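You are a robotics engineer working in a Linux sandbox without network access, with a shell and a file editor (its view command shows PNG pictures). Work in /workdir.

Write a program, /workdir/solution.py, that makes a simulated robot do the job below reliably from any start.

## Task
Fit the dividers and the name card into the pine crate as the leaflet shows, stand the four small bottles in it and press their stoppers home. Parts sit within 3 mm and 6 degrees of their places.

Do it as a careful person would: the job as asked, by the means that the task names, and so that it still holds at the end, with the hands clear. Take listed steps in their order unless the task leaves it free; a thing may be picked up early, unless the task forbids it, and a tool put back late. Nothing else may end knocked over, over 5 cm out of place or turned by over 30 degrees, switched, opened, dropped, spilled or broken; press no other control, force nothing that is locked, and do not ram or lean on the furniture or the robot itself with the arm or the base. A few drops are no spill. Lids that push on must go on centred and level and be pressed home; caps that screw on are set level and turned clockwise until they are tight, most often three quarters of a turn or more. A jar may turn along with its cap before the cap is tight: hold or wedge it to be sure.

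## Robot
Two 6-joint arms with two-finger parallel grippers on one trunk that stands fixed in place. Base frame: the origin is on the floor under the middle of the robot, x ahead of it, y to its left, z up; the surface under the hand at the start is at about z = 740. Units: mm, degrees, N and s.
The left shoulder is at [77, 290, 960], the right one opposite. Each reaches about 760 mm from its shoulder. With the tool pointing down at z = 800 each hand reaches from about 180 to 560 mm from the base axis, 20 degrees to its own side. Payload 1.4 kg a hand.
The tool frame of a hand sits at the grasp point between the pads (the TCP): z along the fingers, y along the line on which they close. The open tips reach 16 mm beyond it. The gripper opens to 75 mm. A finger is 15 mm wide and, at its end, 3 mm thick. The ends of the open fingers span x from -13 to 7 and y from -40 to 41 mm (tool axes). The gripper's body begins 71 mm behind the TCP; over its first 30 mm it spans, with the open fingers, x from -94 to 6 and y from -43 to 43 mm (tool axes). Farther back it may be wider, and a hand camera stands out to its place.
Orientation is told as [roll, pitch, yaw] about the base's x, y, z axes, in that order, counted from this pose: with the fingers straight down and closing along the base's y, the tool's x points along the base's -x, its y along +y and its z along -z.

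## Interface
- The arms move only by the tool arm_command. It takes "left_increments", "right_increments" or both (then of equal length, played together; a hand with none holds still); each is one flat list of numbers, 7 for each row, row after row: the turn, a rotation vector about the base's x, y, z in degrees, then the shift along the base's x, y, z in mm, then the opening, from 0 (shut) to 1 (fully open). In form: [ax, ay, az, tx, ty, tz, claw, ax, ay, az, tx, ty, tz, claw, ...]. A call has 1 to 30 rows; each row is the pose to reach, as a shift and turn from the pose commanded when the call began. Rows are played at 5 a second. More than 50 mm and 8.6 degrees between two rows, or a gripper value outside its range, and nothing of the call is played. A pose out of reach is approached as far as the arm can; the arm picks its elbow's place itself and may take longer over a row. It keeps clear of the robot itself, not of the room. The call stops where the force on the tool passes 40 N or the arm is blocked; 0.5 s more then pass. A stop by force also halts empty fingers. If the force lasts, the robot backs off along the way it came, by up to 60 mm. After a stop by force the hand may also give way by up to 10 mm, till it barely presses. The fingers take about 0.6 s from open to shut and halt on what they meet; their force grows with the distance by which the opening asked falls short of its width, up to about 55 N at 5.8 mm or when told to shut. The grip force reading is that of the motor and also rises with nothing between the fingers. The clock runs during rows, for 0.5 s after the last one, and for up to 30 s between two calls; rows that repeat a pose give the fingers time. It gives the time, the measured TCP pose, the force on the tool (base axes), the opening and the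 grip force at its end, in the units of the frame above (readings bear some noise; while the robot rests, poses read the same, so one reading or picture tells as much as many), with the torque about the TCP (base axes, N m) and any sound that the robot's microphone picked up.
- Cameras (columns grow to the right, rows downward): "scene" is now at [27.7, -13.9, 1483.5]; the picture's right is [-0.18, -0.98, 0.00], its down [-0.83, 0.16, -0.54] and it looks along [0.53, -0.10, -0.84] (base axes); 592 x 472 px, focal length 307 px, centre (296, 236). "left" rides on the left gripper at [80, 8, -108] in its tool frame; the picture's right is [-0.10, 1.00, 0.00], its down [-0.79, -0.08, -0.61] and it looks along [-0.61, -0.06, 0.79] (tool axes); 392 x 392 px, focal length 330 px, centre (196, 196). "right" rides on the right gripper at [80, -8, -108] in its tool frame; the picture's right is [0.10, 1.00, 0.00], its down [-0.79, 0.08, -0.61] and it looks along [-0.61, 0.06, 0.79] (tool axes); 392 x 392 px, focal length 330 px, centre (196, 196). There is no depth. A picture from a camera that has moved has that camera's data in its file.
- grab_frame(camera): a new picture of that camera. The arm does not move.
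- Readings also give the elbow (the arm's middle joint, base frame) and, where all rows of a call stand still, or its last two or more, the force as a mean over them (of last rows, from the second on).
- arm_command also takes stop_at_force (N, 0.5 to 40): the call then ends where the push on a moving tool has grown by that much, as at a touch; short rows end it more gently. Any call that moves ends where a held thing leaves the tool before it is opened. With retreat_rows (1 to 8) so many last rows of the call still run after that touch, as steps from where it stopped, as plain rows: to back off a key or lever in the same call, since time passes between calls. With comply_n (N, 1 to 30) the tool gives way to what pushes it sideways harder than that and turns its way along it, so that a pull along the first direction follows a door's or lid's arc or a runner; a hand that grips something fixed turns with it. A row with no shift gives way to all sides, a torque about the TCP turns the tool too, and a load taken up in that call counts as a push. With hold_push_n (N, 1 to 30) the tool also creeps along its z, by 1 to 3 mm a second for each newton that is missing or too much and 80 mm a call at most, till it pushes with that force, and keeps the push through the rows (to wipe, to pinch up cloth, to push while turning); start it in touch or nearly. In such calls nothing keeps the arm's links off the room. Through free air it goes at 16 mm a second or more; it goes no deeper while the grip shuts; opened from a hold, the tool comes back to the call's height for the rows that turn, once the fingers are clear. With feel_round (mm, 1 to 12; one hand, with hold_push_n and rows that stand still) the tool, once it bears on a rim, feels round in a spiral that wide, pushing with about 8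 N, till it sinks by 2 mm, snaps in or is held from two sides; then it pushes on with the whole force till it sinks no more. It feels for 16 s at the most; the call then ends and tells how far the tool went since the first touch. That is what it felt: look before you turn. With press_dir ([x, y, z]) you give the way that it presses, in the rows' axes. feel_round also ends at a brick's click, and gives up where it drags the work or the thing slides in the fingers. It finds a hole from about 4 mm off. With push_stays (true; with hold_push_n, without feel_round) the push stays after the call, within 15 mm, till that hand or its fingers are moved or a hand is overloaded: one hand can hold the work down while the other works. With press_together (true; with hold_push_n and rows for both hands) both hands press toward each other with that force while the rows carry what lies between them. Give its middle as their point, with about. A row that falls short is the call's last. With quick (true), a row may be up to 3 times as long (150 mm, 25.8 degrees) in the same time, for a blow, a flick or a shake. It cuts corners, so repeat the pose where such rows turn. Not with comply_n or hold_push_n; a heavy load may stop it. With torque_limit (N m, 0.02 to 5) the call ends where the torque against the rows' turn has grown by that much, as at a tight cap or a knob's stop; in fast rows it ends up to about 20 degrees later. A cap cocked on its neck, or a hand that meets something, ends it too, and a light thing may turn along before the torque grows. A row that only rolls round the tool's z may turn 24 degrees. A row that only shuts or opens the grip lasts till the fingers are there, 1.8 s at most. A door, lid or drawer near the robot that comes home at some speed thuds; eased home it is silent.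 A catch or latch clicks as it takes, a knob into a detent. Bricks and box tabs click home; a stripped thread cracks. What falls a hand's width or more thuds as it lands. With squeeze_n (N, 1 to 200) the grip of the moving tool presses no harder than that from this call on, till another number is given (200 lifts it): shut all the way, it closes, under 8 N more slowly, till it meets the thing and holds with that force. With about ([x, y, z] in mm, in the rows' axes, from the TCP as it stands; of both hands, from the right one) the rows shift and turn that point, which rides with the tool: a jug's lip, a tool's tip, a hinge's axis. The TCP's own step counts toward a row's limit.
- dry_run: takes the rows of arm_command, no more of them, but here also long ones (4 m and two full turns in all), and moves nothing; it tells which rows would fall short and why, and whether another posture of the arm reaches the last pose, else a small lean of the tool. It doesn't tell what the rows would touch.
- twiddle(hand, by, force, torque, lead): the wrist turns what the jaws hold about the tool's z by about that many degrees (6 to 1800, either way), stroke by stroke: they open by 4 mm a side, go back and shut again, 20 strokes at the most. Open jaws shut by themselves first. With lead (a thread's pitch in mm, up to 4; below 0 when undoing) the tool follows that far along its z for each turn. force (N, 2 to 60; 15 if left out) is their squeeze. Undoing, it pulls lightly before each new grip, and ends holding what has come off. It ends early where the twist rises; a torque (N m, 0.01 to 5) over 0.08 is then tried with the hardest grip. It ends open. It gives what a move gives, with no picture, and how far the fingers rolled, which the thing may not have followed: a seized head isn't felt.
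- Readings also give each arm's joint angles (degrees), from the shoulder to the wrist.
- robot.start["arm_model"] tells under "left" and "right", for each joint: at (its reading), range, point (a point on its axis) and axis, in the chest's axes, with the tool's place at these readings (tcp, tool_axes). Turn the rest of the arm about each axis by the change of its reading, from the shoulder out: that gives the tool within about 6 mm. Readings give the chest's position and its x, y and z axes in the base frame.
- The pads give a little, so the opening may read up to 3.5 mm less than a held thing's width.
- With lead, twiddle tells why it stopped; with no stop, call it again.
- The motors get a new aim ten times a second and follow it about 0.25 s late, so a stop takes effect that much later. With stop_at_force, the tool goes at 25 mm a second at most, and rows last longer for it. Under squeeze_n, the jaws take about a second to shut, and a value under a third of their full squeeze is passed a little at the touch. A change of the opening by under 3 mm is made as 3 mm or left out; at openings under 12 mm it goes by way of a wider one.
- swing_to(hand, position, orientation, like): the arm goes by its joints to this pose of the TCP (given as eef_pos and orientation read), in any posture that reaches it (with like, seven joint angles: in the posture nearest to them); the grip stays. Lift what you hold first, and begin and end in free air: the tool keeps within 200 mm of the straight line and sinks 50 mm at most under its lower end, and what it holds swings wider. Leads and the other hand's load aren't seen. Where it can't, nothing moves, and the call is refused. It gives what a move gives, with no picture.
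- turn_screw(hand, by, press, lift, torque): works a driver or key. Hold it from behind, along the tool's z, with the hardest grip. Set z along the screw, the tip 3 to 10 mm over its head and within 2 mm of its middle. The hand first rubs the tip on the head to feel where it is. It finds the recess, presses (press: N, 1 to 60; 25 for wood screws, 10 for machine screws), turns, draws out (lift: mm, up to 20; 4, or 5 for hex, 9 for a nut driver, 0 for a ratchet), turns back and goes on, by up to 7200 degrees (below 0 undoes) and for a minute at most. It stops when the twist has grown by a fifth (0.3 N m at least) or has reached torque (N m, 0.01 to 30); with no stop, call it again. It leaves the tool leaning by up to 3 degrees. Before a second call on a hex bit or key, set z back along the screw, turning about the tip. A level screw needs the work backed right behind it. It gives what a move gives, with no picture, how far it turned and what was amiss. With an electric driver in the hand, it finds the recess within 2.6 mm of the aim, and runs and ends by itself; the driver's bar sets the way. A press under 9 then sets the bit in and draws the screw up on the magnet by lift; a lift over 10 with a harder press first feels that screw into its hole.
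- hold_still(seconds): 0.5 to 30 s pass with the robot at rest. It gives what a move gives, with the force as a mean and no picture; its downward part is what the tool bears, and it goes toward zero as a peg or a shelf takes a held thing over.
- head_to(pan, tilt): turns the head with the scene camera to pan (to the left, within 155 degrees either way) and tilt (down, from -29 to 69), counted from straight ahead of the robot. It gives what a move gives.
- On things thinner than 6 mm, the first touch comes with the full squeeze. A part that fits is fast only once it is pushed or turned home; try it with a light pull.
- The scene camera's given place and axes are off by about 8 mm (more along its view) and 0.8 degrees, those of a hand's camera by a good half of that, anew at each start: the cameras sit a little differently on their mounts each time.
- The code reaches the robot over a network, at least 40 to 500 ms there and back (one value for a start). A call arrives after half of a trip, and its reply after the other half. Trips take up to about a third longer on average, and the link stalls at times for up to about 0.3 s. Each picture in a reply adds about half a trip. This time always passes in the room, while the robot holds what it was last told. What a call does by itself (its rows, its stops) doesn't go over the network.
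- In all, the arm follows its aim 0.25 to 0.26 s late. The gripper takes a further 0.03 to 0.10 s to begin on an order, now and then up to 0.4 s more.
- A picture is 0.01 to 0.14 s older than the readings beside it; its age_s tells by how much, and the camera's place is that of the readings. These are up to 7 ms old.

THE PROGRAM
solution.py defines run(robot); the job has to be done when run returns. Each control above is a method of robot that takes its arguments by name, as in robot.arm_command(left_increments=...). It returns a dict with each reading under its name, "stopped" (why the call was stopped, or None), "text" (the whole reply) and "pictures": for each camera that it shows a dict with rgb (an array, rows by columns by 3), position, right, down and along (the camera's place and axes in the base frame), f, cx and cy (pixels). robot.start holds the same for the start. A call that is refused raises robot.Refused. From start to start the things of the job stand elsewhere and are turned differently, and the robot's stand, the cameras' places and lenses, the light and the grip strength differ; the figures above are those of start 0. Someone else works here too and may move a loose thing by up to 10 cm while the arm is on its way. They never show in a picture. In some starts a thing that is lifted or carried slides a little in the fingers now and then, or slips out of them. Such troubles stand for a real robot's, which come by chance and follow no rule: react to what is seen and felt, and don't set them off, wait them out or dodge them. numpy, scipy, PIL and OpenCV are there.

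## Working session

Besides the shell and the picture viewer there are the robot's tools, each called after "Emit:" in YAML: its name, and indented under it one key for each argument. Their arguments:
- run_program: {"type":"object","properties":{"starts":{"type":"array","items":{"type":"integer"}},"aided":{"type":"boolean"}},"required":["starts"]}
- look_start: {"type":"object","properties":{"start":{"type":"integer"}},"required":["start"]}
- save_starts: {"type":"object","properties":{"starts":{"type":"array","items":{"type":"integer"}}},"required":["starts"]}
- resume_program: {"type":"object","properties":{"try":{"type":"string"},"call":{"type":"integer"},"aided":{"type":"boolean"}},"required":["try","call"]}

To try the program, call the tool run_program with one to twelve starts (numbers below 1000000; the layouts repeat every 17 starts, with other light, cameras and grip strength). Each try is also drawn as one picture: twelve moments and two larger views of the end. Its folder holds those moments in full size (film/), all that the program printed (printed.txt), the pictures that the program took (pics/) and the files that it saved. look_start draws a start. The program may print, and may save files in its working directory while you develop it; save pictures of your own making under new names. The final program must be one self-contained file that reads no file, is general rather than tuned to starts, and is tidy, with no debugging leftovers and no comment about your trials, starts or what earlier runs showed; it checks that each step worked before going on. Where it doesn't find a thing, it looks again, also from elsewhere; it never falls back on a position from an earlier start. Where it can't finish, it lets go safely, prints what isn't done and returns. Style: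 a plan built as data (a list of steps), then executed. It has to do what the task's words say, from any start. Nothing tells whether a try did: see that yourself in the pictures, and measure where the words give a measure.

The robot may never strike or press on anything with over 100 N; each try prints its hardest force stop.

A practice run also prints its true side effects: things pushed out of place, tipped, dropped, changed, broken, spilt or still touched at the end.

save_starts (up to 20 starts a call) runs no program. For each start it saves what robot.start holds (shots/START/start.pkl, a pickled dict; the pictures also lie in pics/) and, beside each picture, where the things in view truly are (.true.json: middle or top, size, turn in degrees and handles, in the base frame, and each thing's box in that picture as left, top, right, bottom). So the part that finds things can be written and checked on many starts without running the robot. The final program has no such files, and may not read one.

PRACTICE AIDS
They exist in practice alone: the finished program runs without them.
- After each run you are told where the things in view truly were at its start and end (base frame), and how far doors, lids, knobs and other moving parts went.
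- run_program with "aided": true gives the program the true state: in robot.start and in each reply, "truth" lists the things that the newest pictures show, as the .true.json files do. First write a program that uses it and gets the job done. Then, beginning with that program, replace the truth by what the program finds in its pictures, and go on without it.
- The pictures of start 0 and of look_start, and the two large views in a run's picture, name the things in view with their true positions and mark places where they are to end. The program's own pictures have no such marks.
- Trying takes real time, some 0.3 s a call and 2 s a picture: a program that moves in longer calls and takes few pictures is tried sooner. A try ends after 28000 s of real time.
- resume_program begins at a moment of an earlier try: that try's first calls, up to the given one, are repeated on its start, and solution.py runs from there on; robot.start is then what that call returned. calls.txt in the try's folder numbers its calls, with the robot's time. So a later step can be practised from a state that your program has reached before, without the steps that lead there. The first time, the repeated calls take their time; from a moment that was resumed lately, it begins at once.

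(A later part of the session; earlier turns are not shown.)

```bash
cd /workdir && cat src/j_plan.py && cat src/g_grasps.py && cat src/c_arm.py
```

```text
# ------------------------------------------------------------------------------ the plan

Step = namedtuple("Step", "title action check seats tries", defaults=((), 8))
CELLS = [("back left", (1, 1)), ("back right", (1, -1)), ("front left", (-1, 1)), ("front right", (-1, -1))]
DEPTH = RIM_Z - FLOOR_Z


def way_down(*edges, rest=-1.0):
    """Legs that lead straight down past edges at these heights."""
    return [Leg(Job.aim, (0, 0, edges[0] + 5)), *[Leg(Job.pass_edge, (0, 0, edge - 8)) for edge in edges], Leg(Job.land, (0, 0, rest))]


def way_into_cell(outward):
    """A bottle keeps off the divider until it is past its top, and then off the crate's wall."""
    wide, narrow = 2.0 * outward, -0.5 * outward
    return [Leg(Job.aim, (wide, 0, DIVIDER_HEIGHT + 5)), Leg(Job.pass_edge, (wide, 0, DIVIDER_HEIGHT - 7)),
            Leg(Job.pass_edge, (narrow, 0, DEPTH + 4)), Leg(Job.pass_edge, (narrow, 0, DEPTH - 9)),
            Leg(Job.aim, (0, 0, 6)), Leg(Job.land, (0, 0, -1))]


PLATE_SEATS = [Seat("long divider", LONG_DIVIDER, shift(z=FLOOR_Z), way_down(DEPTH)),
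               Seat("short divider", SHORT_DIVIDER, shift(z=FLOOR_Z) @ spin("z", 90), way_down(DIVIDER_HEIGHT, DEPTH, DIVIDER_HEIGHT / 2)),
               Seat("name card", CARD, shift(POCKET_X, 0, POCKET_FLOOR_Z), way_down(POCKET_TOP_Z - POCKET_FLOOR_Z))]
BOTTLE_SEATS = [Seat(f"{name} bottle", BOTTLE, shift(*np.multiply(signs, CELL), FLOOR_Z), way_into_cell(signs[0])) for name, signs in CELLS]
STOPPER_SEATS = [Seat(f"stopper of the {bottle.name}", STOPPER, bottle.pose @ shift(z=BOTTLE_HEIGHT - CORK_LENGTH), way_down(CORK_LENGTH, rest=4))
                 for bottle in BOTTLE_SEATS]


def plan():
    """The job, in the order of the leaflet."""
    steps = [Step("map the table and calibrate the hands", Job.start, Job.calibrated)]
    steps += [Step(f"fit the {seat.name}", Job.fit_part, Job.fitted, (seat,)) for seat in PLATE_SEATS]
    steps += [Step("have all stoppers within reach", Job.free_stoppers, Job.stoppers_at_hand, tries=3)]
    steps += [Step(f"stand the {seat.name} in the crate", Job.fit_part, Job.fitted, (seat,)) for seat in BOTTLE_SEATS]
    for seat in STOPPER_SEATS:
        steps += [Step(f"put in the {seat.name}", Job.fit_part, Job.fitted, (seat,)),
                  Step(f"press home the {seat.name}", Job.press, Job.pressed, (seat,), 4)]
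    return steps + [Step("look over the bottles", Job.review, Job.reviewed, (BOTTLE_SEATS[-1],), 3),
                    Step("clear the hands", Job.clear, Job.cleared)]


def execute(job, steps):
    """Work on the first step whose check fails. One that has used up its tries ends the job, unless its part is in."""
    tries, troubled = Counter(), False

    def passed(step):
        return step.check(job, *step.seats) or (tries[step.title] >= step.tries and job.calibrated() and all(map(job.occupant, step.seats)))

    while True:
        step = next(itertools.filterfalse(passed, steps), None)
        if step is None or tries[step.title] >= step.tries:
            return
        SAVE("step", job)
        say("=====", step.title)
        tries[step.title] += 1
        try:
            if troubled:
                job.recover()
            troubled = False
            step.action(job, *step.seats)
        except Trouble as trouble:
            print(f"Trouble in '{step.title}': {trouble}")
            say("TROUBLE", trouble)
            troubled = True


def finish(job, steps):
    """Leave the hands empty and clear, and tell what is not done."""
    for action in (job.recover, job.let_go, job.clear):
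        try:
            if not job.cleared():
                action()
        except Trouble as trouble:
            print(f"Trouble in clearing the hands: {trouble}")
    undone = [step.title for step in steps if not (job.calibrated() and step.check(job, *step.seats))]
    print("Not done: " + "; ".join(undone) if undone else "The crate is complete.")


def run(robot):
    job, steps = Job(robot), plan()
    execute(job, steps)
    finish(job, steps)


# ---------------------------------------------------------------------- choosing grasps

Grip = namedtuple("Grip", "pose width opening cost seats")  # pose: the part's in the tool frame; seats: fit for the last move
Grasp = namedtuple("Grasp", "arm grip pick place score")
STANDOFF, LIFT = 55.0, 30.0
AT_EASE = 14.0  # the score from which a grasp is taken without looking for another way


def grip_at(point, heading, tilt, pinch, *details):
    """Fingers that lean forward by tilt and meet the part's point at pinch mm beyond the TCP."""
    tool = shift(*point) @ spin("z", heading) @ spin("y", -tilt) @ FINGERS_DOWN @ shift(1.0, 0, -pinch)
    return Grip(inverse(tool), *details)


@functools.lru_cache(None)
def grips_of(shape):
    if shape is BOTTLE:
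        return ([grip_at((0, 0, 179), 0, tilt, 2, 2 * COLLAR_RADIUS, 52, abs(tilt - 25) / 12, True) for tilt in range(5, 61, 5)]
                + [grip_at((0, 0, 80), 0, tilt, 4, 51, WIDEST, 6, False) for tilt in range(50, 76, 5)])
    if shape is STOPPER:
        return ([grip_at((0, 0, 25.5), 0, tilt, 8, 2 * CAP_RADIUS, 50, abs(tilt - 25) / 10, True) for tilt in range(10, 61, 5)]
                + [grip_at((0, 0, 25), 0, tilt, 8, 2 * CAP_RADIUS, 41, 4, False) for tilt in range(-135, 136, 15)]
                + [grip_at((0, 0, 8), 0, side * tilt, 10, 2 * CORK_RADIUS, 44, 5, False) for side in (1, -1) for tilt in (135, 150, 165)]
                + [Grip(shift(z=10) @ spin("x", side * 90) @ shift(z=-STOPPER_HEIGHT / 2), STOPPER_HEIGHT, 46, 9, False) for side in (1, -1)])
    offsets, depth = ((0, 12, -12), 1) if shape is CARD else ((30, -30, -42), 5)
    return [grip_at((0, -side * offset, shape.height - depth), 90 * side, tilt, 0, 2 * shape.solids[0].half[0], 30,
                    abs(tilt) / 8 + (abs(offset) > 40), True)
            for side in (1, -1) for offset in offsets for tilt in (-20, -10, 0, 10, 20, 30, 40, 45, 50, 55)]


def equivalents(shape, pose, grip, taking):
    """The poses that the part may as well be said to have. A stopper that is gripped end to end comes level."""
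    if shape is STOPPER and abs(grip.pose[1, 2]) > 0.5 and 45 < lean_of(pose) < 135:
        pose = shift(*apply(pose, [(0, 0, STOPPER_HEIGHT / 2)])[0]) @ spin("z", heading_of(pose)) @ spin("y", 90) @ shift(z=-STOPPER_HEIGHT / 2)
    return pose @ spin("z", np.arange(0, 360, 10) if shape in NAMES else np.array([0] if shape is CARD or taking else [0, 180]))


def rate_grips(room, thing, pose, rise, taking, grips=()):
    """For each arm and grip: how well it takes the part from, or brings it to, this pose, and at which equivalent pose.

    To take a plate that stands far off, the hand may be turned against it; that jams it far less about the upright.
    """
    grips, screens = grips or grips_of(thing.shape), Solids(room.solids([thing]))
    scores, best = np.full((2, len(grips)), -np.inf), np.zeros((2, len(grips), 4, 4))
    for (i, arm), (k, grip) in itertools.product(enumerate(room.arms), enumerate(grips)):
        poses = equivalents(thing.shape, pose, grip, taking)
        tools = poses @ inverse(grip.pose)
        steep = tools[:, 2, 2] < -0.3
        if not steep.any() or thing.shape is BOTTLE and grip.seats and lean_of(pose) > 45:
            continue
        tools, ease = tools[steep], -25 * abs(tools[steep, 2, 1])
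        stations = np.stack([tools, tools @ shift(z=-STANDOFF), shift(z=rise) @ tools], 1)
        if taking:
            ease -= 12 * screens.hide(thing.middle, place_of(stations[:, 1] @ arm.mount))
        if taking and thing.shape not in NAMES:
            stations = within_reach(arm, stations)
            ease -= turn_of(stations[:, 0] @ inverse(tools)) ** 2 @ (1, 1, 0.12)
        angles = arm.solve(stations)
        room_left, elbow = joint_room(angles).min(1), angles[..., 2].min(1)
        ease += 1.5 * np.minimum(room_left, 8) - abs(angles[:, 0, 4:]).sum(1) / 40 - np.maximum(abs(angles[..., 2] - 6) - 44, 0).max(1) / 3
        tried = [n for n in np.argsort(-np.nan_to_num(ease, nan=-1e3))[:14] if room_left[n] > 2 and elbow[n] > STRETCHED]
        if tried:
            gaps = room.clearance(arm, angles[tried].reshape(-1, 6), grip.opening, [thing], alone=True).reshape(-1, 3).min(1)
            rating = np.where(gaps > 1.5, ease[tried] + 4 * np.sqrt(gaps.clip(0, 25)), -np.inf)
            scores[i, k], best[i, k] = rating.max() - grip.cost, poses[steep][tried[np.argmax(rating)]]
    return scores, best


def best_grasp(room, thing, source, target, seating):
    """The best arm and grip among those rated for both ends."""
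    grips = grips_of(thing.shape)
    both = np.minimum(source[0], target[0]) + 0.3 * np.maximum(source[0], target[0])
    both[:, [seating and not grip.seats for grip in grips]] = -np.inf
    i, k = np.unravel_index(np.argmax(both), both.shape)
    return Grasp(room.arms[i], grips[k], source[1][i, k], target[1][i, k], both[i, k])


def free_spots(room, thing, count):
    """Places on the board with room around them."""
    points = places(room, 15.0)
    local = apply(inverse(room.board), points)
    points = points[(abs(local[:, :2]) < BOARD_SOLID.half[:2] - 35).all(1) & (local[:, 1] < -150 - 40 * (thing.shape is BOTTLE))]
    block = Solid(room.board @ STOPPER_BLOCK.pose, STOPPER_BLOCK.half, False)
    gaps = Solids(room.solids([thing]) + [block]).distance(points + 15 * UP)
    return points[peaks(points, np.where(gaps > 42, gaps.clip(0, 90) - abs(points[:, 1]) / 30, 0), 55, count)]


def plan_relay(room, thing, target):
    """The best grasp that brings a part to a free spot from which it gets to its rated target, if it has one."""
    source = rate_grips(room, thing, thing.pose, LIFT, True)
    rests = [shift(*spot) for spot in free_spots(room, thing, 8)]
    if thing.shape is STOPPER and lean_of(thing.pose) > 45:
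        rests += [spot @ shift(z=2) @ lying(STOPPER, heading, 93) for spot in rests[:4] for heading in range(0, 360, 30)]
    grasps = []
    for rest in rests:
        rated = rate_grips(room, thing, rest, LIFT, False)
        grasp = best_grasp(room, thing, source, rated, False)
        if target and np.isfinite(grasp.score):
            if lean_of(rest) > 45:
                rated = rate_grips(room, thing, at_rest(room, thing.shape, rest), LIFT, True)
            onward = best_grasp(room, thing, rated, target, True).score
            grasp = grasp._replace(score=min(grasp.score, max(onward, -20 - lean_of(rest) / 10)))
        grasps.append(grasp)
    return max(grasps, key=lambda grasp: grasp.score, default=Grasp(*[None] * 4, -np.inf))


def at_rest(room, shape, pose):
    """How a bottle or stopper that is let go in this pose comes to stand or lie."""
    upright = lean_of(pose) < 30
    point = apply(pose, [(0, 0, 0 if upright else shape.height / 2)])
    place = shift(*point[0, :2], room.ground(point)[0])
    return place if upright else place @ lying(shape, heading_of(pose))


# -------------------------------------------------------------------------------- arms

LINKS = [(shift(), "z"), (shift(20), "y"), (shift(z=264), "y"), (shift(245, 0, 60), "y"), (shift(74), "z"), (shift(), "x")]
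FLANGE = shift(166.3, 0, -44) @ spin("y", 90)
LIMITS = np.array([[-120, -80, -70, -87, -85, -116], [120, 115, 83, 87, 85, 116]], float)
STRETCHED = -58.0  # the elbow angle beyond which too little reach is left for corrections
LEVERS = np.array([8.0, 8.0, 6.0, 4.0, 3.0, 2.0])  # mm that the hand sweeps per degree of each joint
STIFFNESS = np.radians([80.0, 80.0, 80.0, 10.0, 10.0, 10.0])  # N m per degree
FINGERS_DOWN = spin("y", 180)
WIDEST = 75.0
ARM_BALLS = {1: [(0, 0, 0, 43)] + [(0, 0, z, 52) for z in (90, 180, 264)],
             2: [(x, 0, 58, 46) for x in (30, 85, 140, 195, 245)],
             3: [(37, 0, 0, 38), (74, 0, 0, 38), (74, 0, 35, 36), (74, 0, 62, 36)]}
FOREARM, HAND = 4, 13  # where their balls begin in the list of an arm's balls


def joint_frames(base, angles):
    """The frames of the six joints and of the tool; angles may hold many postures."""
    frames = [base]
    for k, (link, axis) in enumerate(LINKS):
        frames.append(frames[-1] @ link @ spin(axis, angles[..., k]))
    return frames[1:] + [frames[-1] @ FLANGE]


def joint_angles(base, tool):
    """The elbow-up posture for a tool pose; NaN where it is out of reach."""
    wrist = inverse(base) @ tool @ inverse(FLANGE)
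    pan = np.degrees(np.arctan2(wrist[..., 1, 3], wrist[..., 0, 3]))
    wrist = spin("z", -pan) @ wrist
    pitch = np.arctan2(-wrist[..., 2, 0], wrist[..., 0, 0])
    swing = np.arcsin(np.clip(wrist[..., 1, 0], -1, 1))
    roll = np.arctan2(-wrist[..., 1, 2], wrist[..., 1, 1])
    out, up = wrist[..., 0, 3] - 20 - 74 * np.cos(pitch), wrist[..., 2, 3] + 74 * np.sin(pitch)
    upper, fore = 264.0, np.hypot(245, 60)
    with np.errstate(invalid="ignore"):
        bend = np.arccos((out ** 2 + up ** 2 - upper ** 2 - fore ** 2) / (2 * upper * fore))
    shoulder = np.arctan2(out, up) - np.arctan2(fore * np.sin(bend), upper + fore * np.cos(bend))
    elbow = bend - np.arctan2(245, 60)
    return np.degrees(np.stack([np.radians(pan), shoulder, elbow, pitch - shoulder - elbow, swing, roll], -1))


def weight_torques(frames, loads):
    """Torques (N m) that weights put on the joints. A load is (frame, point, newtons)."""
    torques = np.zeros(frames[0].shape[:-2] + (6,))
    for index, point, weight in loads:
        centre = apply(frames[index], [point])[..., 0, :]
        for k, (_, name) in enumerate(LINKS[:index + 1]):
            arm, axis = centre - place_of(frames[k]), frames[k][..., :3, "xyz".index(name)]
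            torques[..., k] += weight * (arm[..., 0] * axis[..., 1] - arm[..., 1] * axis[..., 0]) / 1000
    return torques


def hand_balls(opening, camera_side):
    """Balls that cover the gripper and its camera, in the tool frame."""
    balls = [(x, y, -85, 23) for x in (-78, -56, -32, -10) for y in (-28, 0, 28)]
    balls += [(-44, 0, -115, 35), (-44, 0, -145, 35), (88, 8 * camera_side, -116, 31)]
    balls += [(x, 4 * camera_side, -128, 16) for x in (0, 28, 56)]
    for z, back, thickness, count in ((13.2, -7, 3, 3), (6, -14, 4.5, 3), (-3, -22, 6, 3), (-14, -32, 9, 3),
                                      (-26, -43, 14, 3), (-40, -57, 20, 3), (-55, -80, 28, 4)):
        radius = max(thickness / 2 + 1, 3)
        balls += [(x, side * (opening + thickness) / 2, z, radius)
                  for x in np.linspace(back + radius, 7 - radius, count) for side in (1, -1)]
    return np.array(balls, float)


class Arm:
    """One arm: its readings, and a model of how the true hand differs from them."""

    OWN_WEIGHT = [(1, (0, 0, 132), 13.0), (2, (122, 0, 30), 10.0), (3, (60, 0, 0), 8.0), (5, (70, 0, -8), 7.5)]
    # joint offsets, sag per N m, error of the base, error of the tool
    USUAL = np.r_[np.zeros(6), 0, 0.04, 0.03, 0.3, 0.1, 0, 0, -0.7, 0, 0, 0, 0, 0, 0, 0, 0, 0, -1.5]
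    SPREAD = np.r_[0.6, 1.5, 1.5, 2.2, 2.0, 2.5, 1e-3, 0.05, 0.12, 0.4, 0.3, 1e-3,
                   0.6, 0.7, 1.0, 14, 10, 10, 0.2, 0.2, 0.2, 1, 1, 2]

    def __init__(self, side, start):
        self.side, self.sign = side, 1 if side == "left" else -1
        self.base = shift(60, 300 * self.sign, 960)
        self.read(start)
        self.aim, self.goal = self.reading, self.angles
        self.astray = False  # a call was cut short, so the aim is only roughly known
        self.claw, self.squeeze = min(1.0, self.opening / WIDEST), None
        self.mount = self.rated_mount = inverse(self.reading) @ camera_pose(start["pictures"][side])
        self.errors = self.USUAL.copy()
        self.doubt = 22.0
        self.sightings = []
        self.nudge = np.eye(4)  # what the model still misses here, as last measured
        self.claim = []  # postures that the other arm has to leave free
        self.tint = None  # that of the board in its camera
        self.held = self.grip = None  # grip: the held thing's pose in the tool frame
        self.weight = 0.0
        self.trim = np.zeros(3)  # how far beyond its goal the tool has to be sent here

    def read(self, reply):
        roll, pitch, yaw = reply[self.side + "_orientation"]
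        self.reading = shift(*reply[self.side + "_eef_pos"]) @ spin("z", yaw) @ spin("y", pitch) @ spin("x", roll) @ FINGERS_DOWN
        self.angles = joint_angles(self.base, self.reading)
        self.opening = reply[self.side + "_gripper_width"]

    def _play(self, angles, errors):
        return errors[:6] + errors[6:12] * weight_torques(joint_frames(self.base, angles), self.OWN_WEIGHT)

    def frames(self, angles, errors=None):
        """The true frames of the joints and the tool at these joint readings."""
        errors = self.errors if errors is None else errors
        frames = joint_frames(self.nudge @ self.base @ motion(errors[12:18]), angles + self._play(angles, errors))
        return frames[:6] + [frames[6] @ motion(errors[18:])]

    def tool(self, angles=None):
        return self.frames(self.angles if angles is None else angles)[6]

    def solve(self, tool):
        """The joint readings at which the tool truly has this pose."""
        true = joint_angles(self.nudge @ self.base @ motion(self.errors[12:18]), tool @ inverse(motion(self.errors[18:])))
        return true - self._play(true - self._play(true, self.errors), self.errors)

    def balls(self, angles, opening):
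        """Centres and radii of balls that cover the arm; those of the hand come last."""
        frames = self.frames(angles)
        groups = [(frames[k], np.array(balls, float)) for k, balls in ARM_BALLS.items()]
        groups.append((frames[6], hand_balls(opening, self.sign)))
        return (np.concatenate([apply(frame, balls[:, :3]) for frame, balls in groups], -2),
                np.concatenate([balls[:, 3] for _, balls in groups]))

    def space(self):
        """The balls of the arm as it stands and in the postures that it has claimed."""
        centres, radii = self.balls(np.array([self.angles, *self.claim]), self.opening)
        return centres.reshape(-1, 3), np.tile(radii, len(centres))

    def calibrate(self):
        """Fit the error model to the camera poses that were measured on the crate."""
        angles, cameras, weights = map(np.array, zip(*self.sightings))

        def misfit(scaled):
            tools = self.frames(angles, self.USUAL + scaled * self.SPREAD)[6]
            off = difference(cameras @ inverse(self.mount), tools)
            return np.r_[np.einsum("nij,nj->ni", weights, off).ravel(), scaled]

        scaled = least_squares(misfit, (self.errors - self.USUAL) / self.SPREAD, loss="soft_l1", f_scale=2.5, ftol=1e-4).x
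        self.errors = self.USUAL + scaled * self.SPREAD
        self.doubt = max(2.0, 14.0 - 3 * len(angles))


def joint_room(angles):
    """Degrees left to the nearest joint limit; below zero where the posture is out of reach."""
    return np.nan_to_num(np.minimum(angles - LIMITS[0], LIMITS[1] - angles).min(-1), nan=-90.0)


def within_reach(arm, tools):
    """The tool poses, each turned outward as far as it takes to keep the elbow bent.

    The turn suits a plate in its rack: it is about the plate's foot, and mostly about the upright.
    """
    result = np.array(tools).reshape(-1, 4, 4)
    axes = unit(np.cross(result[:, :3, 2], (place_of(result) - place_of(arm.base)) * (1, 1, 0)) * (1, 1, 2.5))
    steps = np.array([about(place - 60 * UP, np.r_[0.5 * axis, 0, 0, 0]) for place, axis in zip(place_of(result), axes)])
    for _ in range(30):
        short = ~(arm.solve(result)[:, 2] > STRETCHED + 2)
        if not short.any():
            break
        result[short] = steps[short] @ result[short]
    return result.reshape(np.shape(tools))


def sweep(a, b):
    return norm((a - b) * LEVERS)
```

```bash
cd /workdir && cat src/e1_room.py && cat src/b_shapes.py && cat dev/t52.py dev/t53.py; cat src/x_try.py 2>/dev/null || cat dev/x_try.py
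```

```text
# -------------------------------------------------------------------- room and routing

RACKS = [("long divider", LONG_DIVIDER, (-20, 230)), ("short divider", SHORT_DIVIDER, (70, 230)), ("name card", CARD, (-100, 230))]
STOPPER_BLOCK = box(-108, -11, -384, -300, 0, 18)
TRUNK = [box(-250, 120, -150, 150, 300, 1600), box(-250, 168, -435, 435, 300, 855)]  # the head's post, the arms' platform


class Room:
    """What stands where, and how the arms get round it."""

    def __init__(self, arms):
        self.arms = arms
        self.board = shift(480, 80, BOARD_Z)
        self.things = []
        self.random = np.random.default_rng(0)

    def other(self, arm):
        return next(a for a in self.arms if a is not arm)

    def fixtures(self):
        """The table, the board with its racks and block, the leaflet behind it, and the trunk."""
        on_board = [BOARD_SOLID, STOPPER_BLOCK, box(215, 600, -300, 170, -20, 270), box(330, 600, -1500, 1500, -20, 1000),
                    box(-215, 600, -1500, 1500, -200, TABLE_Z - BOARD_Z)]
        for _, shape, (x, y) in RACKS:
            half = shape.solids[0].half + 4
            on_board.append(box(x - half[0], x + half[0], y - half[1], y + half[1], 0, 14))
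        return [Solid(self.board @ s.pose, s.half, s.round) for s in on_board] + TRUNK

    def solids(self, without=(), grown=False):
        """The solids of all things that stand on their own."""
        held = [arm.held for arm in self.arms]
        return [s for thing in self.things if thing not in without and thing not in held
                for s in thing.solids(grown=thing.doubt * grown)]

    def ground(self, points):
        """Height of the surface on which a thing at each point stands."""
        on_board = (abs(apply(inverse(self.board), points)[:, :2]) < BOARD_SOLID.half[:2] + 4).all(1)
        return np.where(on_board, BOARD_Z, TABLE_Z)

    def clearance(self, arm, angles, opening=None, without=(), load=None, alone=False):
        """For each posture, how far the arm and its load (shape, pose in the tool frame) keep from everything."""
        angles = np.atleast_2d(angles)
        result = np.full(len(angles), -100.0)
        possible = np.flatnonzero(joint_room(angles) >= 0)
        solids = Solids(self.fixtures() + self.solids(without, grown=True))
        for chunk in np.array_split(possible, len(possible) // 64 + 1) if len(possible) else []:
            centres, radii = arm.balls(angles[chunk], arm.opening if opening is None else opening)
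            if load:
                shape, grip = load
                centres = np.concatenate([centres, apply(arm.tool(angles[chunk]) @ grip, shape.balls[:, :3])], 1)
                radii = np.r_[radii, shape.balls[:, 3]]
            gaps = (solids.distance(centres[:, FOREARM:]) - radii[FOREARM:]).min(1)
            own = norm(centres[:, HAND:, None] - centres[:, None, :FOREARM + 4]) - radii[HAND:, None] - radii[:FOREARM + 4]
            gaps[own.min((1, 2)) < 8] = -50
            result[chunk] = gaps if alone else np.minimum(gaps, self.spacing(arm, centres, radii))
        return result

    def spacing(self, arm, centres, radii):
        """For each set of balls, the gap to the other arm beyond what the robot itself insists on."""
        other_centres, other_radii = self.other(arm).space()
        big = other_radii > 10
        return (norm(centres[:, :, None] - other_centres[big]) - radii[:, None] - other_radii[big]).min((1, 2)) - 30

    def route(self, arm, goal):
        """Postures that lead the arm, with what it holds, to the goal; None if there is no way."""
        load = arm.held and (arm.held.shape, arm.grip)
        ends = np.clip(np.array([arm.angles, goal]), *LIMITS)
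        end_gaps = self.clearance(arm, ends, load=load)
        upright = bool(load) and arm.held.shape is BOTTLE
        leans = [lean_of(tool @ arm.grip) for tool in arm.tool(ends)] if upright else [180]

        def height(angles):
            centres, radii = arm.balls(angles, arm.opening)
            return (centres[..., 2] - radii).min(-1)

        def allowed(angles, margin, level):
            away = sweep(angles[:, None], ends)
            needed = np.minimum(margin + arm.doubt, (end_gaps - 1 + 0.15 * away).min(1))
            good = self.clearance(arm, angles, load=load) >= needed
            good &= height(angles) >= np.minimum(level, (height(ends) - 2 + 0.3 * away).min(1))
            if upright:
                good &= (arm.tool(angles) @ arm.grip)[:, 2, 2] >= np.cos(np.radians(max(leans) + 12)) - (max(leans) > 80)
            return good

        aloft = 0 if load else BOARD_Z + BOTTLE_HEIGHT + 20  # an empty hand stays above whatever may have been moved
        for margin, level, count in ((40, aloft, 150), (22, aloft, 300), (22, 0, 300), (12, 0, 600), *[(6, 0, 150), (6, 0, 900)] * 3):
            stops = self._stops(arm, ends, count, upright)
            nodes = np.r_[ends, stops[allowed(stops, margin, level)]]
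            path = shortest_path(nodes, lambda angles: allowed(angles, margin, level).all())
            if path is not None:
                return path
        return None

    def _stops(self, arm, ends, count, upright):
        """Random postures through which a route may lead."""
        random, tools = self.random, arm.tool(ends)
        share = random.uniform(-0.2, 1.2, count).clip(0, 1)
        middle = ends[0] + share[:, None] * (ends[1] - ends[0])
        nearest = tools[(share > 0.5).astype(int)]
        strays = random.normal(0, 1, (count, 3)) + UP * random.uniform(0, 1.2, (count, 1))
        places = place_of(arm.tool(middle)) + strays * random.uniform(10, 110 + count / 10, (count, 1))
        poses = spin("z", middle[:, 0] - ends[(share > 0.5).astype(int), 0] + random.normal(0, 20, count)) @ nearest
        poses = poses @ spin("y", random.normal(0, 4 if upright else 20, count))
        poses[:, :3, 3] = places
        backs = [tool @ shift(z=-d) for tool in tools for d in (30, 70, 120)]
        ups = [shift(z=d) @ tool for tool in tools for d in (30, 70, 120, 200)]
        stops = arm.solve(np.r_[poses, backs, ups])
        if not upright:
            stops = np.r_[stops, middle[::3] + random.normal(0, 16, middle[::3].shape)]
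        return stops[joint_room(stops) > 1]

    def viewpoints(self, arm, target, distances, without=(), count=5000):
        """Free postures from which the arm's camera faces the target's points, and the share of them that it sees."""
        random, middle = self.random, target.mean(0)
        bearing = np.degrees(np.arctan2(*(middle - place_of(arm.base))[1::-1]))
        tools = (spin("z", bearing + random.uniform(-100, 100, count)) @ spin("y", random.uniform(-50, 30, count))
                 @ spin("x", random.normal(0, 12, count)) @ FINGERS_DOWN)
        ray = unit(np.c_[random.uniform(-0.1, 0.1, count), random.uniform(-0.35, -0.05, count), np.ones(count)])
        aimed = apply(arm.mount, ray * random.uniform(*distances, (count, 1)))
        tools[:, :3, 3] = middle - np.einsum("nij,nj->ni", tools[:, :3, :3], aimed)
        angles = arm.solve(tools)
        angles = angles[joint_room(angles) > 4][:400]
        angles = angles[self.clearance(arm, angles, WIDEST) > 22 + arm.doubt]
        other = self.other(arm)
        balls, solids = other.balls(other.angles, other.opening), Solids(self.solids(without))
        return angles, np.array([(in_frame(camera, target) & in_sight(place_of(camera), target, solids, balls)).mean()
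                                 for camera in arm.tool(angles) @ arm.mount])


def in_frame(camera, points):
    """Which points a hand's camera has in its picture, beside or between its open fingers."""
    x, y, depth = apply(inverse(camera), points).T
    return (abs(x) < 0.56 * depth) & (y > -0.56 * depth) & (y < np.where(abs(x) > 0.17 * depth, -0.12, 0.36) * depth)


def along_path(a, b, pitch):
    count = int(sweep(a, b) / pitch) + 1
    return a + (b - a) * (np.arange(1, count + 1) / count)[:, None]


def shortest_path(nodes, allowed):
    """A short way from node 0 to node 1. Legs are checked only when a way would use them; the more fail, the shorter they get."""
    lengths = sweep(nodes[:, None], nodes)
    checked, blocked = np.zeros((2, *lengths.shape), bool)
    for failures in range(150):
        costs = ~blocked * (60 + lengths * (1 + lengths * failures ** 2 / 60000))
        previous = dijkstra(costs, indices=0, return_predecessors=True)[1]
        if previous[1] < 0:
            return None
        way = [1]
        while way[0] != 0:
            way.insert(0, previous[way[0]])
        for a, b in zip(way, way[1:]):
            if not checked[a, b]:
                checked[a, b] = checked[b, a] = True
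                samples = along_path(nodes[a], nodes[b], 14)
                if not (allowed(samples[2::5] if len(samples) > 5 else samples) and allowed(samples)):
                    blocked[a, b] = blocked[b, a] = True
                    break
        else:
            return nodes[way]
    return None


# ------------------------------------------------------------------------------ shapes

X, Y, Z = np.eye(3)
RED, GREEN, DARK, ANY = range(4)
TONES = np.array([[3.0, -3.0, 0.0], [-3.0, 3.0, 0.0], [-0.6, -0.6, -0.6], [0.0, 0.0, 0.0]])

Edge = namedtuple("Edge", "points along face other crease tone")
Outline = namedtuple("Outline", "points along outward rim tone")


def straight(start, end, face, other, crease=False, tone=RED, pitch=5.0):
    """Samples of the edge between two faces. A crease also shows where both faces are seen."""
    start, end = np.array(start, float), np.array(end, float)
    count = max(2, int(norm(end - start) / pitch))
    points = start + np.linspace(0.06, 0.94, count)[:, None] * (end - start)
    return Edge(points, *(np.array([v] * count) for v in (unit(end - start), face, other, crease, tone)))


def ring(radius, z, axial, radial=1, slope=0.0, crease=False, tone=ANY, count=36):
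    """Samples of the circular edge between a cylinder and an end face, which may slope."""
    out = spin("z", np.arange(count) * 360 / count)[:, :3, 0]
    return Edge(out * radius + z * Z, np.cross(Z, out), out * radial, unit(axial * Z + slope * out),
                *(np.array([v] * count) for v in (crease, tone)))


def box_edges(solid, **style):
    edges = []
    for along, a, b in ((X, Y, Z), (Y, Z, X), (Z, X, Y)):
        for face, other in itertools.product((a, -a), (b, -b)):
            middle = place_of(solid.pose) + (face + other) * solid.half
            edges.append(straight(middle - along * solid.half, middle + along * solid.half, face, other, **style))
    return edges


class Shape:
    """A rigid part: solids for clearances, edges and turned flanks for fitting it to pictures."""

    def __init__(self, solids, edges=(), flanks=(), balls=None, glass=False):
        self.solids, self.opaque = solids, [] if glass else solids
        self.edges = Edge(*map(np.concatenate, zip(*edges))) if edges else None
        self.flanks = np.array([(*(np.add(low, np.subtract(high, low) * t)), *unit(np.subtract(high, low)), tone)
                                for low, high, count, tone in flanks for t in np.linspace(0, 1, count)])
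        self.balls = balls
        self.height = max(s.pose[2, 3] + s.half[2] for s in solids)

    def outline(self, eye):
        """The edges that may show from the eye, in the part's own frame."""
        edges = self.edges
        ray = unit(eye - edges.points)
        a, b = dot(edges.face, ray), dot(edges.other, ray)
        rim = (a > 0) != (b > 0)
        shown = rim | (edges.crease & (np.minimum(a, b) > 0.03))
        parts = [(edges.points[shown], edges.along[shown], (edges.face + edges.other)[shown],
                  rim[shown], np.where(rim, edges.tone, ANY)[shown])]
        if len(self.flanks):
            r, z, dr, dz, tone = self.flanks.T
            cosine = (r + dr * (eye[2] - z) / dz) / max(norm(eye[:2]), 1e-3)
            shown = abs(cosine) < 0.9
            for side in (1, -1):
                angle = np.arctan2(eye[1], eye[0]) + side * np.arccos(np.clip(cosine, -1, 1))
                out = np.c_[np.cos(angle), np.sin(angle), 0 * angle]
                parts.append([v[shown] for v in (out * r[:, None] + np.outer(z, Z), out * dr[:, None] + np.outer(dz, Z),
                                                 out, shown, tone.astype(int))])
        return Outline(*map(np.concatenate, zip(*parts)))


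CRATE_OUT, CRATE_IN, RIM_Z, FLOOR_Z = (65.5, 74.5), (57.6, 66.8), 69.3, 8.0
POCKET_X, POCKET_FLOOR_Z, POCKET_TOP_Z = -70.7, 45.0, 58.0
CELL = (30.1, 34.6)
DIVIDER_HEIGHT, BOTTLE_HEIGHT, COLLAR_RADIUS = 74.0, 190.0, 13.35
CORK_RADIUS, CORK_LENGTH, CAP_RADIUS, STOPPER_HEIGHT = 8.9, 19.0, 14.4, 31.0


def crate_shape():
    (ox, oy), (ix, iy), top = CRATE_OUT, CRATE_IN, RIM_Z
    solids = [box(-ix, ix, -iy, iy, 0, FLOOR_Z), box(-75.5, -ox, -36, 36, 41.5, POCKET_TOP_Z)]
    edges = []
    for s in (1, -1):
        solids += [box(s * ix, s * ox, -oy, oy, 0, top), box(-ox, ox, s * iy, s * oy, 0, top)]
        edges += [straight((s * ox, -oy, top), (s * ox, oy, top), s * X, Z),
                  straight((-ox, s * oy, top), (ox, s * oy, top), s * Y, Z),
                  straight((s * ix, -iy, top), (s * ix, iy, top), -s * X, Z, crease=True, tone=ANY),
                  straight((-ix, s * iy, top), (ix, s * iy, top), -s * Y, Z, crease=True, tone=ANY),
                  straight((s * ox, -30, 0), (s * ox, 30, 0), s * X, -Z),
                  straight((-25, s * oy, 0), (25, s * oy, 0), s * Y, -Z)]
        edges += [straight((s * ox, t * oy, 12), (s * ox, t * oy, top), s * X, t * Y) for t in (1, -1)]
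    return Shape(solids, edges)


def plate_shape(length, thickness, height):
    """A plate standing along y, with its origin in the middle of its lower edge."""
    solid = box(-thickness / 2, thickness / 2, -length / 2, length / 2, 0, height)
    balls = [(0, y, z, 4) for y in np.linspace(3 - length / 2, length / 2 - 3, 9) for z in np.linspace(4, height - 4, 4)]
    return Shape([solid], box_edges(solid, crease=True, pitch=4.0), balls=np.array(balls))


def bottle_shape():
    """Origin in the middle of the base. The pink filling and the collar are what shows."""
    solids = [cylinder(25.5, 0, 108), cylinder(22, 108, 120), cylinder(17.5, 120, 133),
              cylinder(12.3, 133, 168), cylinder(COLLAR_RADIUS, 168, BOTTLE_HEIGHT)]
    edges = [ring(COLLAR_RADIUS, BOTTLE_HEIGHT, 1, crease=True), ring(9.4, BOTTLE_HEIGHT, 1, -1),
             ring(COLLAR_RADIUS, 168, -1), ring(9.7, 152.1, 1, tone=RED, count=20),
             ring(23, 105, 1, slope=2.5, tone=RED), ring(23, 4, -1, tone=RED)]
    flanks = [((23.1, 7), (23.1, 22), 7, RED), ((23.1, 78), (23.1, 100), 10, RED), ((22.65, 107), (10.75, 137), 12, RED),
              ((9.8, 141), (9.8, 150), 4, RED), ((COLLAR_RADIUS, 170), (COLLAR_RADIUS, 188), 7, ANY)]
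    balls = [(0, 0, z, 26) for z in (26, 48, 70, 92, 108)] + [(0, 0, 135, 18), (0, 0, 158, 14), (0, 0, 178, 16)]
    balls += [(*19.5 * spin("z", a)[:2, 0], 6, 6) for a in range(0, 360, 45)]
    return Shape(solids, edges, flanks, np.array(balls), glass=True)


def stopper_shape():
    """Origin in the middle of the cork's end."""
    solids = [cylinder(CORK_RADIUS, 0, CORK_LENGTH), cylinder(CAP_RADIUS, CORK_LENGTH, STOPPER_HEIGHT)]
    edges = [ring(CAP_RADIUS - 0.3, STOPPER_HEIGHT, 1, crease=True, tone=DARK), ring(CAP_RADIUS, CORK_LENGTH, -1, tone=DARK),
             ring(CORK_RADIUS - 1.8, 0, -1, tone=RED, count=20)]
    flanks = [((CAP_RADIUS, CORK_LENGTH + 2), (CAP_RADIUS, STOPPER_HEIGHT - 2), 5, DARK),
              ((CORK_RADIUS, 3), (CORK_RADIUS, CORK_LENGTH - 2), 6, RED)]
    return Shape(solids, edges, flanks, np.array([(0, 0, 9, 9.5), (0, 0, 24, 15.5)]))


class Fingers:
    """The outline of the two fingers as their own camera sees them, in the tool frame."""

    opaque = []
    CORNERS = np.array([[-52.1, 2.34, -36.9], [-26.0, 0.59, -7.6], [-17.5, 0.05, 1.85], [-4.95, 0.0, 15.5],
                        [5.1, 0.12, 16.0], [5.95, 2.63, 16.0], [6.1, 7.5, -11.7], [6.4, 22.45, -48.0]])

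    def __init__(self, opening):
        self.sides = [(self.CORNERS + opening / 2 * Y) * (1, s, 1) for s in (1, -1)]

    def outline(self, eye):
        points, along, outward = [], [], []
        for sign, corners in zip((1, -1), self.sides):
            for start, end, count in zip(corners, corners[1:], (14, 6, 6, 2, 2, 12, 14)):
                points += [start + (end - start) * (k + 0.5) / count for k in range(count)]
                along += [unit(end - start)] * count
                outward += [sign * np.cross(end - start, start - eye)] * count
        count = len(points)
        return Outline(np.array(points), np.array(along), np.array(outward), np.ones(count, bool), np.full(count, DARK))


CRATE, BOTTLE, STOPPER = crate_shape(), bottle_shape(), stopper_shape()
NAMES = {BOTTLE: "bottle", STOPPER: "stopper"}  # the round parts, which may stand anywhere
LONG_DIVIDER = plate_shape(132, 5, DIVIDER_HEIGHT)
SHORT_DIVIDER = plate_shape(114, 5, DIVIDER_HEIGHT)
CARD = plate_shape(64, 3, 52)
FOUR_BOTTLES = Shape([box(-56, 56, -60, 60, 0, 115), box(-44, 44, -48, 48, 0, BOTTLE_HEIGHT + 12)])
BOARD_SOLID = box(-160, 160, -400, 400, TABLE_Z - BOARD_Z, 0)
BOARD = Shape([BOARD_SOLID], box_edges(BOARD_SOLID, tone=GREEN, pitch=12.0))


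class Thing:
    """A part and where it is thought to be; doubt is how far off that may be."""

    def __init__(self, name, shape, pose, doubt=0.0):
        self.name, self.shape, self.pose, self.doubt = name, shape, pose, doubt
        self.seat = self.grasp = None  # the name of the seat that it is in or over, and how it was last gripped
        self.origin, self.moves, self.snapped = pose, 0, False  # origin: where it last stood loose

    @property
    def middle(self):
        return apply(self.pose, [(0, 0, self.shape.height / 2)])[0]

    def solids(self, pose=None, grown=0.0):
        pose = self.pose if pose is None else pose
        return [Solid(pose @ s.pose, s.half + grown, s.round) for s in self.shape.solids]
"""press statistics"""
from ev import *
for d in sorted(sum((glob.glob(f'/workdir/runs/{p}*') for p in sys.argv[1:]),[])):
    run=os.path.basename(d);log=getlog(run);out=[];tilt=None
    for l in open(d+'/say.txt'):
        m=re.search(r'plan stopper .* (left|right) tilt (\d+)',l)
        if m: tilt=m[1][0]+m[2]
        m=re.match(r'\[(\d+) \d+s\] press (\d+) lag \[(.*?)\] (.*)',l)
        if m:
            o=log[int(m[1])][2];h='left' if tilt[0]=='l' else 'right';lag=np.array(m[3].split(),float)
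            out.append((f'| {tilt} ' if m[2]=='12' else '')+f"{m[2]}:{o[h+'_wrist_force'][2]:.0f}N({norm(lag[:2]):.0f},{lag[2]:.0f})"+('*' if 'snap' in m[4] else ''))
        if 'STOPPED' in l and 'held thing' not in l: out.append('STOP')
    print(run[:3],run[9:],' '.join(out)[:250])
"""press: tip movement in heading coordinates, joint errors"""
from ev import *
rows=[]
for d in sorted(sum((glob.glob(f'/workdir/runs/{p}*') for p in sys.argv[1:]),[])):
    run=os.path.basename(d);log=getlog(run);C={(i,h):(q,a) for i,h,q,a,_,_ in commands(log)}
    for l in open(d+'/say.txt'):
        m=re.search(r'plan stopper .* (left|right) tilt (\d+)',l)
        if m: h,tilt=m[1],int(m[2])
        m=re.match(r'\[(\d+) \d+s\] press (\d+) lag \[(.*?)\] (.*)',l)
        if m:
            i=int(m[1]);lag=np.array(m[3].split(),float);arm=Arm(h,log[0][2])
            if m[2]=='12': arm.read(log[i-1][2]);T0=arm.reading;q0=arm.angles
            arm.read(log[i][2]);f=unit(-T0[:3,0]*(1,1,0));s=np.cross(UP,f);mv=(apply(arm.reading,[(5,0,16)])-apply(T0,[(5,0,16)]))[0]
            F=np.array(log[i][2][h+'_wrist_force'])
            rows.append((run[:3]+run[9:],i,h[0],tilt,int(m[2]),mv@f,mv@s,mv[2],lag@f,lag@s,F@f,F@s,F[2],q0[4],q0[5],(C[i,h][0]-C[i,h][1])[1:4] if (i,h) in C else None,'*'*('snap' in m[4])))
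R=np.array([r[3:15] for r in rows])
for lo,hi in ((0,30),(35,40),(45,60)):
  for st in (12,20,27):
    X=R[(R[:,0]>=lo)&(R[:,0]<=hi)&(R[:,1]==st)]
    if len(X): print(lo,hi,st,len(X),'mv f,s,z lag f,s F f,s,z',X[:,2:10].mean(0).round(1),'sd',X[:,2:10].std(0).round(1))
for r in rows:
    if r[4]==27 or abs(r[6])>2.5 or abs(r[9])>4: print(r[:5],np.array(r[5:15]).round(1),r[15].round(0),r[16])
def body(robot):
    job=resumed(robot) or Job(robot);steps=plan()
    execute(job,steps);finish(job,steps)
run=harness(body)
```

```bash
cd /workdir/dev && python3 t52.py 011 012 013 && python3 t53.py 011 012 013
```

```text
011 68 | l35 12:11N(2,1) 20:19N(3,-3)* | r40 12:11N(3,-4) 20:18N(5,-9)* | r35 12:13N(2,-2) 20:18N(6,-8) 27:24N(6,-15)* | r60 12:11N(5,-5)*
011 69 | l40 12:12N(2,-3)* | r45 12:9N(3,-3) 20:19N(6,-9)* | r45 12:11N(3,-3) 20:18N(6,-9)*
011 70 
011 72 | l25 12:10N(0,0) 20:19N(2,-2) 27:25N(5,-8)* | l40 12:10N(2,-2) 20:19N(4,-7)* | r50 12:12N(6,-7)* | r40 12:11N(3,-4) 20:18N(8,-10)*
011 74 | l25 12:10N(1,1) 20:18N(3,-2)* | l25 12:11N(1,1) 20:18N(3,-2)* | l25 12:10N(1,0)* | r55 12:12N(5,-3) 20:18N(8,-10)*
011 76 | l30 12:10N(2,-1) 20:18N(1,-5)* | l35 12:10N(1,-3)* | l50 12:12N(2,-2)* | r45 12:12N(3,-5)*
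011 77 
011 78 | l25 12:12N(2,-1)* | r35 12:12N(3,-3) 20:18N(5,-7)* | l35 12:11N(5,-2)* | r25 12:14N(2,-2)*
011 82 | r45 12:11N(3,-6) 20:17N(6,-13)* | r40 12:12N(2,-4) 20:19N(4,-10)* | r35 12:10N(1,-3) 20:17N(3,-8) 27:22N(8,-17)* | r30 12:13N(1,-1) 20:18N(3,-6)*
011 83 | l35 12:10N(3,-1) 20:18N(3,-4)* | l35 12:10N(2,-2) 20:19N(5,-6) 27:25N(5,-14)* | l35 12:13N(1,-0)* | l45 12:12N(1,-2) 20:18N(4,-7)*
012 100 | l35 12:10N(1,-1)* | l35 12:12N(1,-0) 20:19N(4,-6)* | l30 12:11N(1,1) 20:19N(4,-3)* | l45 12:12N(3,-2)*
012 101 | l25 12:10N(2,-0)* | l25 12:12N(1,-1)* | r40 12:12N(2,-2) 20:19N(5,-8)* | l25 12:12N(1,1) 20:19N(4,-2)*
012 86 | l40 12:13N(2,-2) 20:20N(5,-7) 27:23N(7,-15)* | l45 12:12N(3,-3) 20:18N(6,-10)* | r45 12:12N(2,-2) 20:18N(7,-8)* | r35 12:11N(1,-1) 20:18N(3,-5)*
012 87 | l40 12:12N(1,-1) 20:18N(3,-5) 27:24N(6,-13)* | l50 12:12N(3,-2) 20:18N(4,-8)* | l25 12:15N(1,-1)* | r50 12:11N(3,-3)*
012 88 | l25 12:12N(2,-2) 20:18N(4,-5)* | l25 12:10N(2,-4)* | l25 12:12N(2,-1)* | r35 12:10N(1,-2) 20:19N(4,-7)*
012 90 
012 92 | l25 12:12N(2,-1) 20:18N(4,-4)* | l30 12:10N(2,-3)*
012 94 | l25 12:14N(1,-0)* | l25 12:12N(2,-0) 20:18N(3,-4)* | r30 12:10N(1,-1) 20:19N(3,-4)*
012 96 
012 97 | l25 12:12N(2,-1) 20:18N(1,-4)* | l25 12:12N(2,-0) 20:20N(1,-4)* | r50 12:14N(5,-5) 20:19N(10,-11)* | r40 12:14N(1,-2) 20:19N(4,-8)*
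012 98 | l30 12:10N(2,-2)*
012 99 | r45 12:11N(3,-3) 20:19N(5,-11)* | r40 12:13N(1,-3) 20:18N(5,-9)* | r35 12:12N(1,-2) 20:18N(4,-8)* | r30 12:12N(2,-3)*
013 102 | l35 12:10N(2,-2)* | r35 12:10N(2,-3)* | r35 12:12N(2,-3)* | r25 12:12N(2,-0) 20:19N(4,-4)*
013 103 | l40 12:12N(4,-2) 20:19N(6,-8)* | l45 12:12N(4,-4) 20:19N(6,-9) STOP | l45 12:11N(4,-3) 20:20N(6,-9) STOP | l45 12:12N(3,-2) 20:18N(6,-8) STOP | l45 12:13N(3,-2) 20:18N(6,-8) STOP | r40 12:13N(1,-3)* | r35 12:9N(1,-2) 20:17N(2,-7) 27:23N(4,-14)*
013 104 | l40 12:11N(1,-1) 20:19N(3,-4)* | l50 12:10N(2,-2) 20:20N(5,-8)* | l25 12:11N(1,-0)* | r50 12:12N(2,-3)*
013 105 | r50 12:11N(3,-3) 20:19N(10,-9) STOP | r50 12:12N(3,-2) 20:18N(5,-8) STOP | r50 12:12N(3,-2) 20:20N(4,-8) STOP | r50 12:12N(4,-2) 20:18N(5,-7) STOP | l25 12:10N(4,-2) 20:18N(6,-5)* | l25 12:10N(4,-1) 20:17N(6,-4)* | r35 12:12N(1,-1)*
013 106 | l25 12:11N(1,0) 20:18N(2,-2)* | l40 12:12N(2,-1)* | r45 12:11N(4,-6)* | l30 12:10N(0,-1)*
013 107 | l25 12:12N(1,0)* | l30 12:11N(2,1) 20:18N(5,-3)* | l25 12:12N(1,0) 20:18N(4,-2)* | r25 12:13N(4,-2)*
013 108 | l25 12:12N(1,-1)* | l25 12:12N(1,0) 20:19N(3,-3)* | l25 12:14N(2,-0) 20:19N(4,-3)* | l30 12:12N(3,-0) 20:18N(5,-3)*
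013 109 | l25 12:13N(0,-1) 20:20N(2,-5)* | l30 12:13N(1,-2)* | r45 12:12N(2,-5) 20:18N(5,-11)* | r45 12:12N(3,-3) 20:19N(6,-9)*
013 110 | l30 12:10N(2,-2) 20:18N(4,-6)* | l35 12:11N(3,-2) 20:17N(4,-7)* | l50 12:11N(2,-3) 20:19N(7,-10)* | r45 12:11N(4,-4) 20:18N(6,-10)*
013 111 | l25 12:13N(1,-1)* | r30 12:10N(2,-1)* | l30 12:14N(2,-1) 20:18N(5,-5)* | r25 12:11N(1,0) 20:19N(2,-2)*
013 112 | l25 12:12N(2,-0) 20:19N(4,-4)* | r35 12:9N(3,-3) 20:19N(5,-9)* | r35 12:11N(5,-5) 20:18N(7,-10)* | r25 12:12N(2,-2) 20:19N(5,-7)*
013 113 | l25 12:12N(1,-2)* | l30 12:11N(2,-2) 20:19N(4,-6)* | l40 12:12N(2,-2) 20:17N(6,-9)* | r45 12:12N(1,-2) 20:17N(4,-6) 27:25N(6,-15)*
0 30 12 50 mv f,s,z lag f,s F f,s,z [-2.2 -0.4 -3.9 -1.1 -0.4  0.2  0.1 11.6] sd [0.9 1.2 1.  1.1 1.1 1.7 0.5 1.2]
0 30 20 29 mv f,s,z lag f,s F f,s,z [-4.2 -0.4 -7.2 -3.3 -0.4 -0.1 -0.2 18.4] sd [1.  1.4 1.4 1.4 1.2 1.  0.5 0.6]
0 30 27 1 mv f,s,z lag f,s F f,s,z [ -4.7   3.2 -10.9  -4.    2.4   1.   -0.8  24.7] sd [0. 0. 0. 0. 0. 0. 0. 0.]
35 40 12 37 mv f,s,z lag f,s F f,s,z [-3.   0.  -5.2 -1.4  0.1 -0.1 -0.1 11.3] sd [0.9 1.2 1.1 1.3 1.2 2.  0.5 1.2]
35 40 20 26 mv f,s,z lag f,s F f,s,z [ -5.5  -0.1 -10.4  -4.1   0.1   0.1   0.1  18.3] sd [1.1 1.7 1.9 1.5 1.6 1.4 0.6 0.7]
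35 40 27 6 mv f,s,z lag f,s F f,s,z [ -6.8  -1.1 -17.6  -5.6  -0.9   0.7  -0.1  23.6] sd [1.2 1.7 1.5 1.2 1.5 0.8 0.3 0.8]
45 60 12 32 mv f,s,z lag f,s F f,s,z [-4.  -0.  -6.3 -2.5 -0.2  0.5  0.1 11.6] sd [1.1 1.5 1.2 1.2 1.7 1.7 0.6 0.8]
45 60 20 24 mv f,s,z lag f,s F f,s,z [ -6.9  -0.6 -12.2  -5.4  -0.7  -0.    0.3  18.4] sd [1.6 2.  1.4 1.5 2.4 1.6 0.6 0.7]
45 60 27 1 mv f,s,z lag f,s F f,s,z [ -7.1   1.6 -17.8  -5.4   2.6   2.1  -0.8  25.4] sd [0. 0. 0. 0. 0. 0. 0. 0.]
('01168', 596, 'r', 35, 27) [ -6.7  -0.5 -17.6  -6.1  -1.5   1.4   0.1  23.9   1.4   2.7] [ 9.  6. 17.] *
('01172', 431, 'l', 25, 27) [ -4.7   3.2 -10.9  -4.    2.4   1.   -0.8  24.7  -2.4  -0.7] [8. 6. 8.] *
('01172', 569, 'r', 40, 12) [-2.9  2.7 -7.6 -2.5  0.3  1.8 -0.1 11.3  2.9  1. ] [ 5.  3. 10.] 
('01172', 570, 'r', 40, 20) [ -8.2   4.1 -14.3  -8.2   1.8   1.1  -0.6  17.7   2.9   1. ] [ 7.  6. 16.] *
('01182', 397, 'r', 45, 20) [ -6.1  -3.  -15.3  -4.7  -3.3   2.8   1.1  17.    0.8   6.5] [ 8.  6. 18.] *
('01182', 466, 'r', 35, 27) [ -8.7  -2.8 -19.9  -7.1  -2.5   1.2   0.4  22.4   6.2   0.5] [ 9.  7. 18.] *
('01183', 503, 'l', 35, 27) [ -4.8   0.8 -16.6  -5.    1.8   1.3  -0.5  24.6   0.3  -1.8] [ 9.  6. 16.] *
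('01286', 479, 'l', 40, 20) [ -5.2  -2.8 -10.7  -4.9  -1.4   0.9   0.2  19.7  -2.1   4.1] [ 8.  5. 15.] 
('01286', 480, 'l', 40, 27) [ -6.9  -3.6 -19.4  -6.6  -2.2  -0.8  -0.4  23.3  -2.1   4.1] [ 9.  7. 20.] *
('01286', 512, 'l', 45, 20) [ -6.   -2.6 -12.4  -6.   -2.3  -0.7  -0.   18.1   2.3  -1.4] [ 8.  5. 17.] *
('01287', 441, 'l', 40, 27) [ -7.5   0.9 -15.8  -5.6   0.4   0.8   0.   24.5   1.7  -4.3] [ 9.  7. 18.] *
('01287', 564, 'r', 50, 12) [-3.2  2.8 -6.2 -0.3  3.1 -0.9  0.4 10.6 -3.8  0.8] [ 5.  4. 10.] *
('01297', 451, 'l', 25, 12) [-1.5 -2.5 -3.   1.  -1.8  0.5 -0.4 12.1  1.3 -1.9] [4. 3. 5.] 
('01297', 489, 'r', 50, 12) [-4.9  2.9 -6.9 -3.7  2.6  2.1 -1.  13.5  1.   1.3] [ 5.  4. 11.] 
('01299', 530, 'r', 45, 20) [ -6.   -3.5 -14.7  -4.3  -2.4   1.7   1.2  19.2   1.3   5.6] [ 8.  6. 17.] *
('013103', 529, 'l', 45, 12) [-6.  -3.3 -5.8 -2.5 -3.  -0.1 -0.  11.2  2.4 -1.4] [3. 4. 7.] 
('013103', 530, 'l', 45, 20) [ -8.3  -3.5 -11.6  -4.8  -3.1   1.2   0.1  19.9   2.4  -1.4] [ 5.  7. 14.] 
('013103', 543, 'l', 45, 20) [ -8.8  -3.3 -12.3  -5.8  -2.6  -0.3   0.4  17.9   2.5  -1.6] [ 5.  7. 14.] 
('013103', 556, 'l', 45, 20) [ -5.9  -2.7 -11.8  -5.4  -1.5  -2.2   0.9  18.2   2.4  -1.5] [ 5.  7. 13.] 
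('013103', 634, 'r', 35, 27) [ -6.4  -1.4 -16.4  -3.5  -1.3   0.3  -0.2  22.7  -1.9   4. ] [ 8.  8. 15.] *
('013105', 729, 'r', 50, 20) [ -8.9  -3.5 -12.   -7.1  -7.   -1.1  -0.9  18.7   0.9  -4.7] [ 8.  6. 17.] 
('013105', 745, 'r', 50, 20) [ -6.1   2.7 -10.9  -4.2   1.7  -1.5   0.6  17.9   0.3  -4.3] [11.  5. 18.] 
('013107', 507, 'l', 25, 20) [-4.3 -2.6 -6.  -3.6 -1.9  1.1 -0.1 17.8  2.2  0.1] [5. 5. 8.] *
('013107', 548, 'r', 25, 12) [-2.4  4.1 -4.9 -1.9  3.4  2.  -0.1 13.  -1.1 -3.3] [4. 3. 5.] *
('013112', 558, 'r', 25, 20) [-4.7  3.5 -8.8 -4.7  2.7  1.1 -0.5 19.1 -0.4 -0.6] [7. 4. 9.] *
('013113', 562, 'r', 45, 27) [ -7.1   1.6 -17.8  -5.4   2.6   2.1  -0.8  25.4  15.3 -17.4] [10.  7. 20.] *
```

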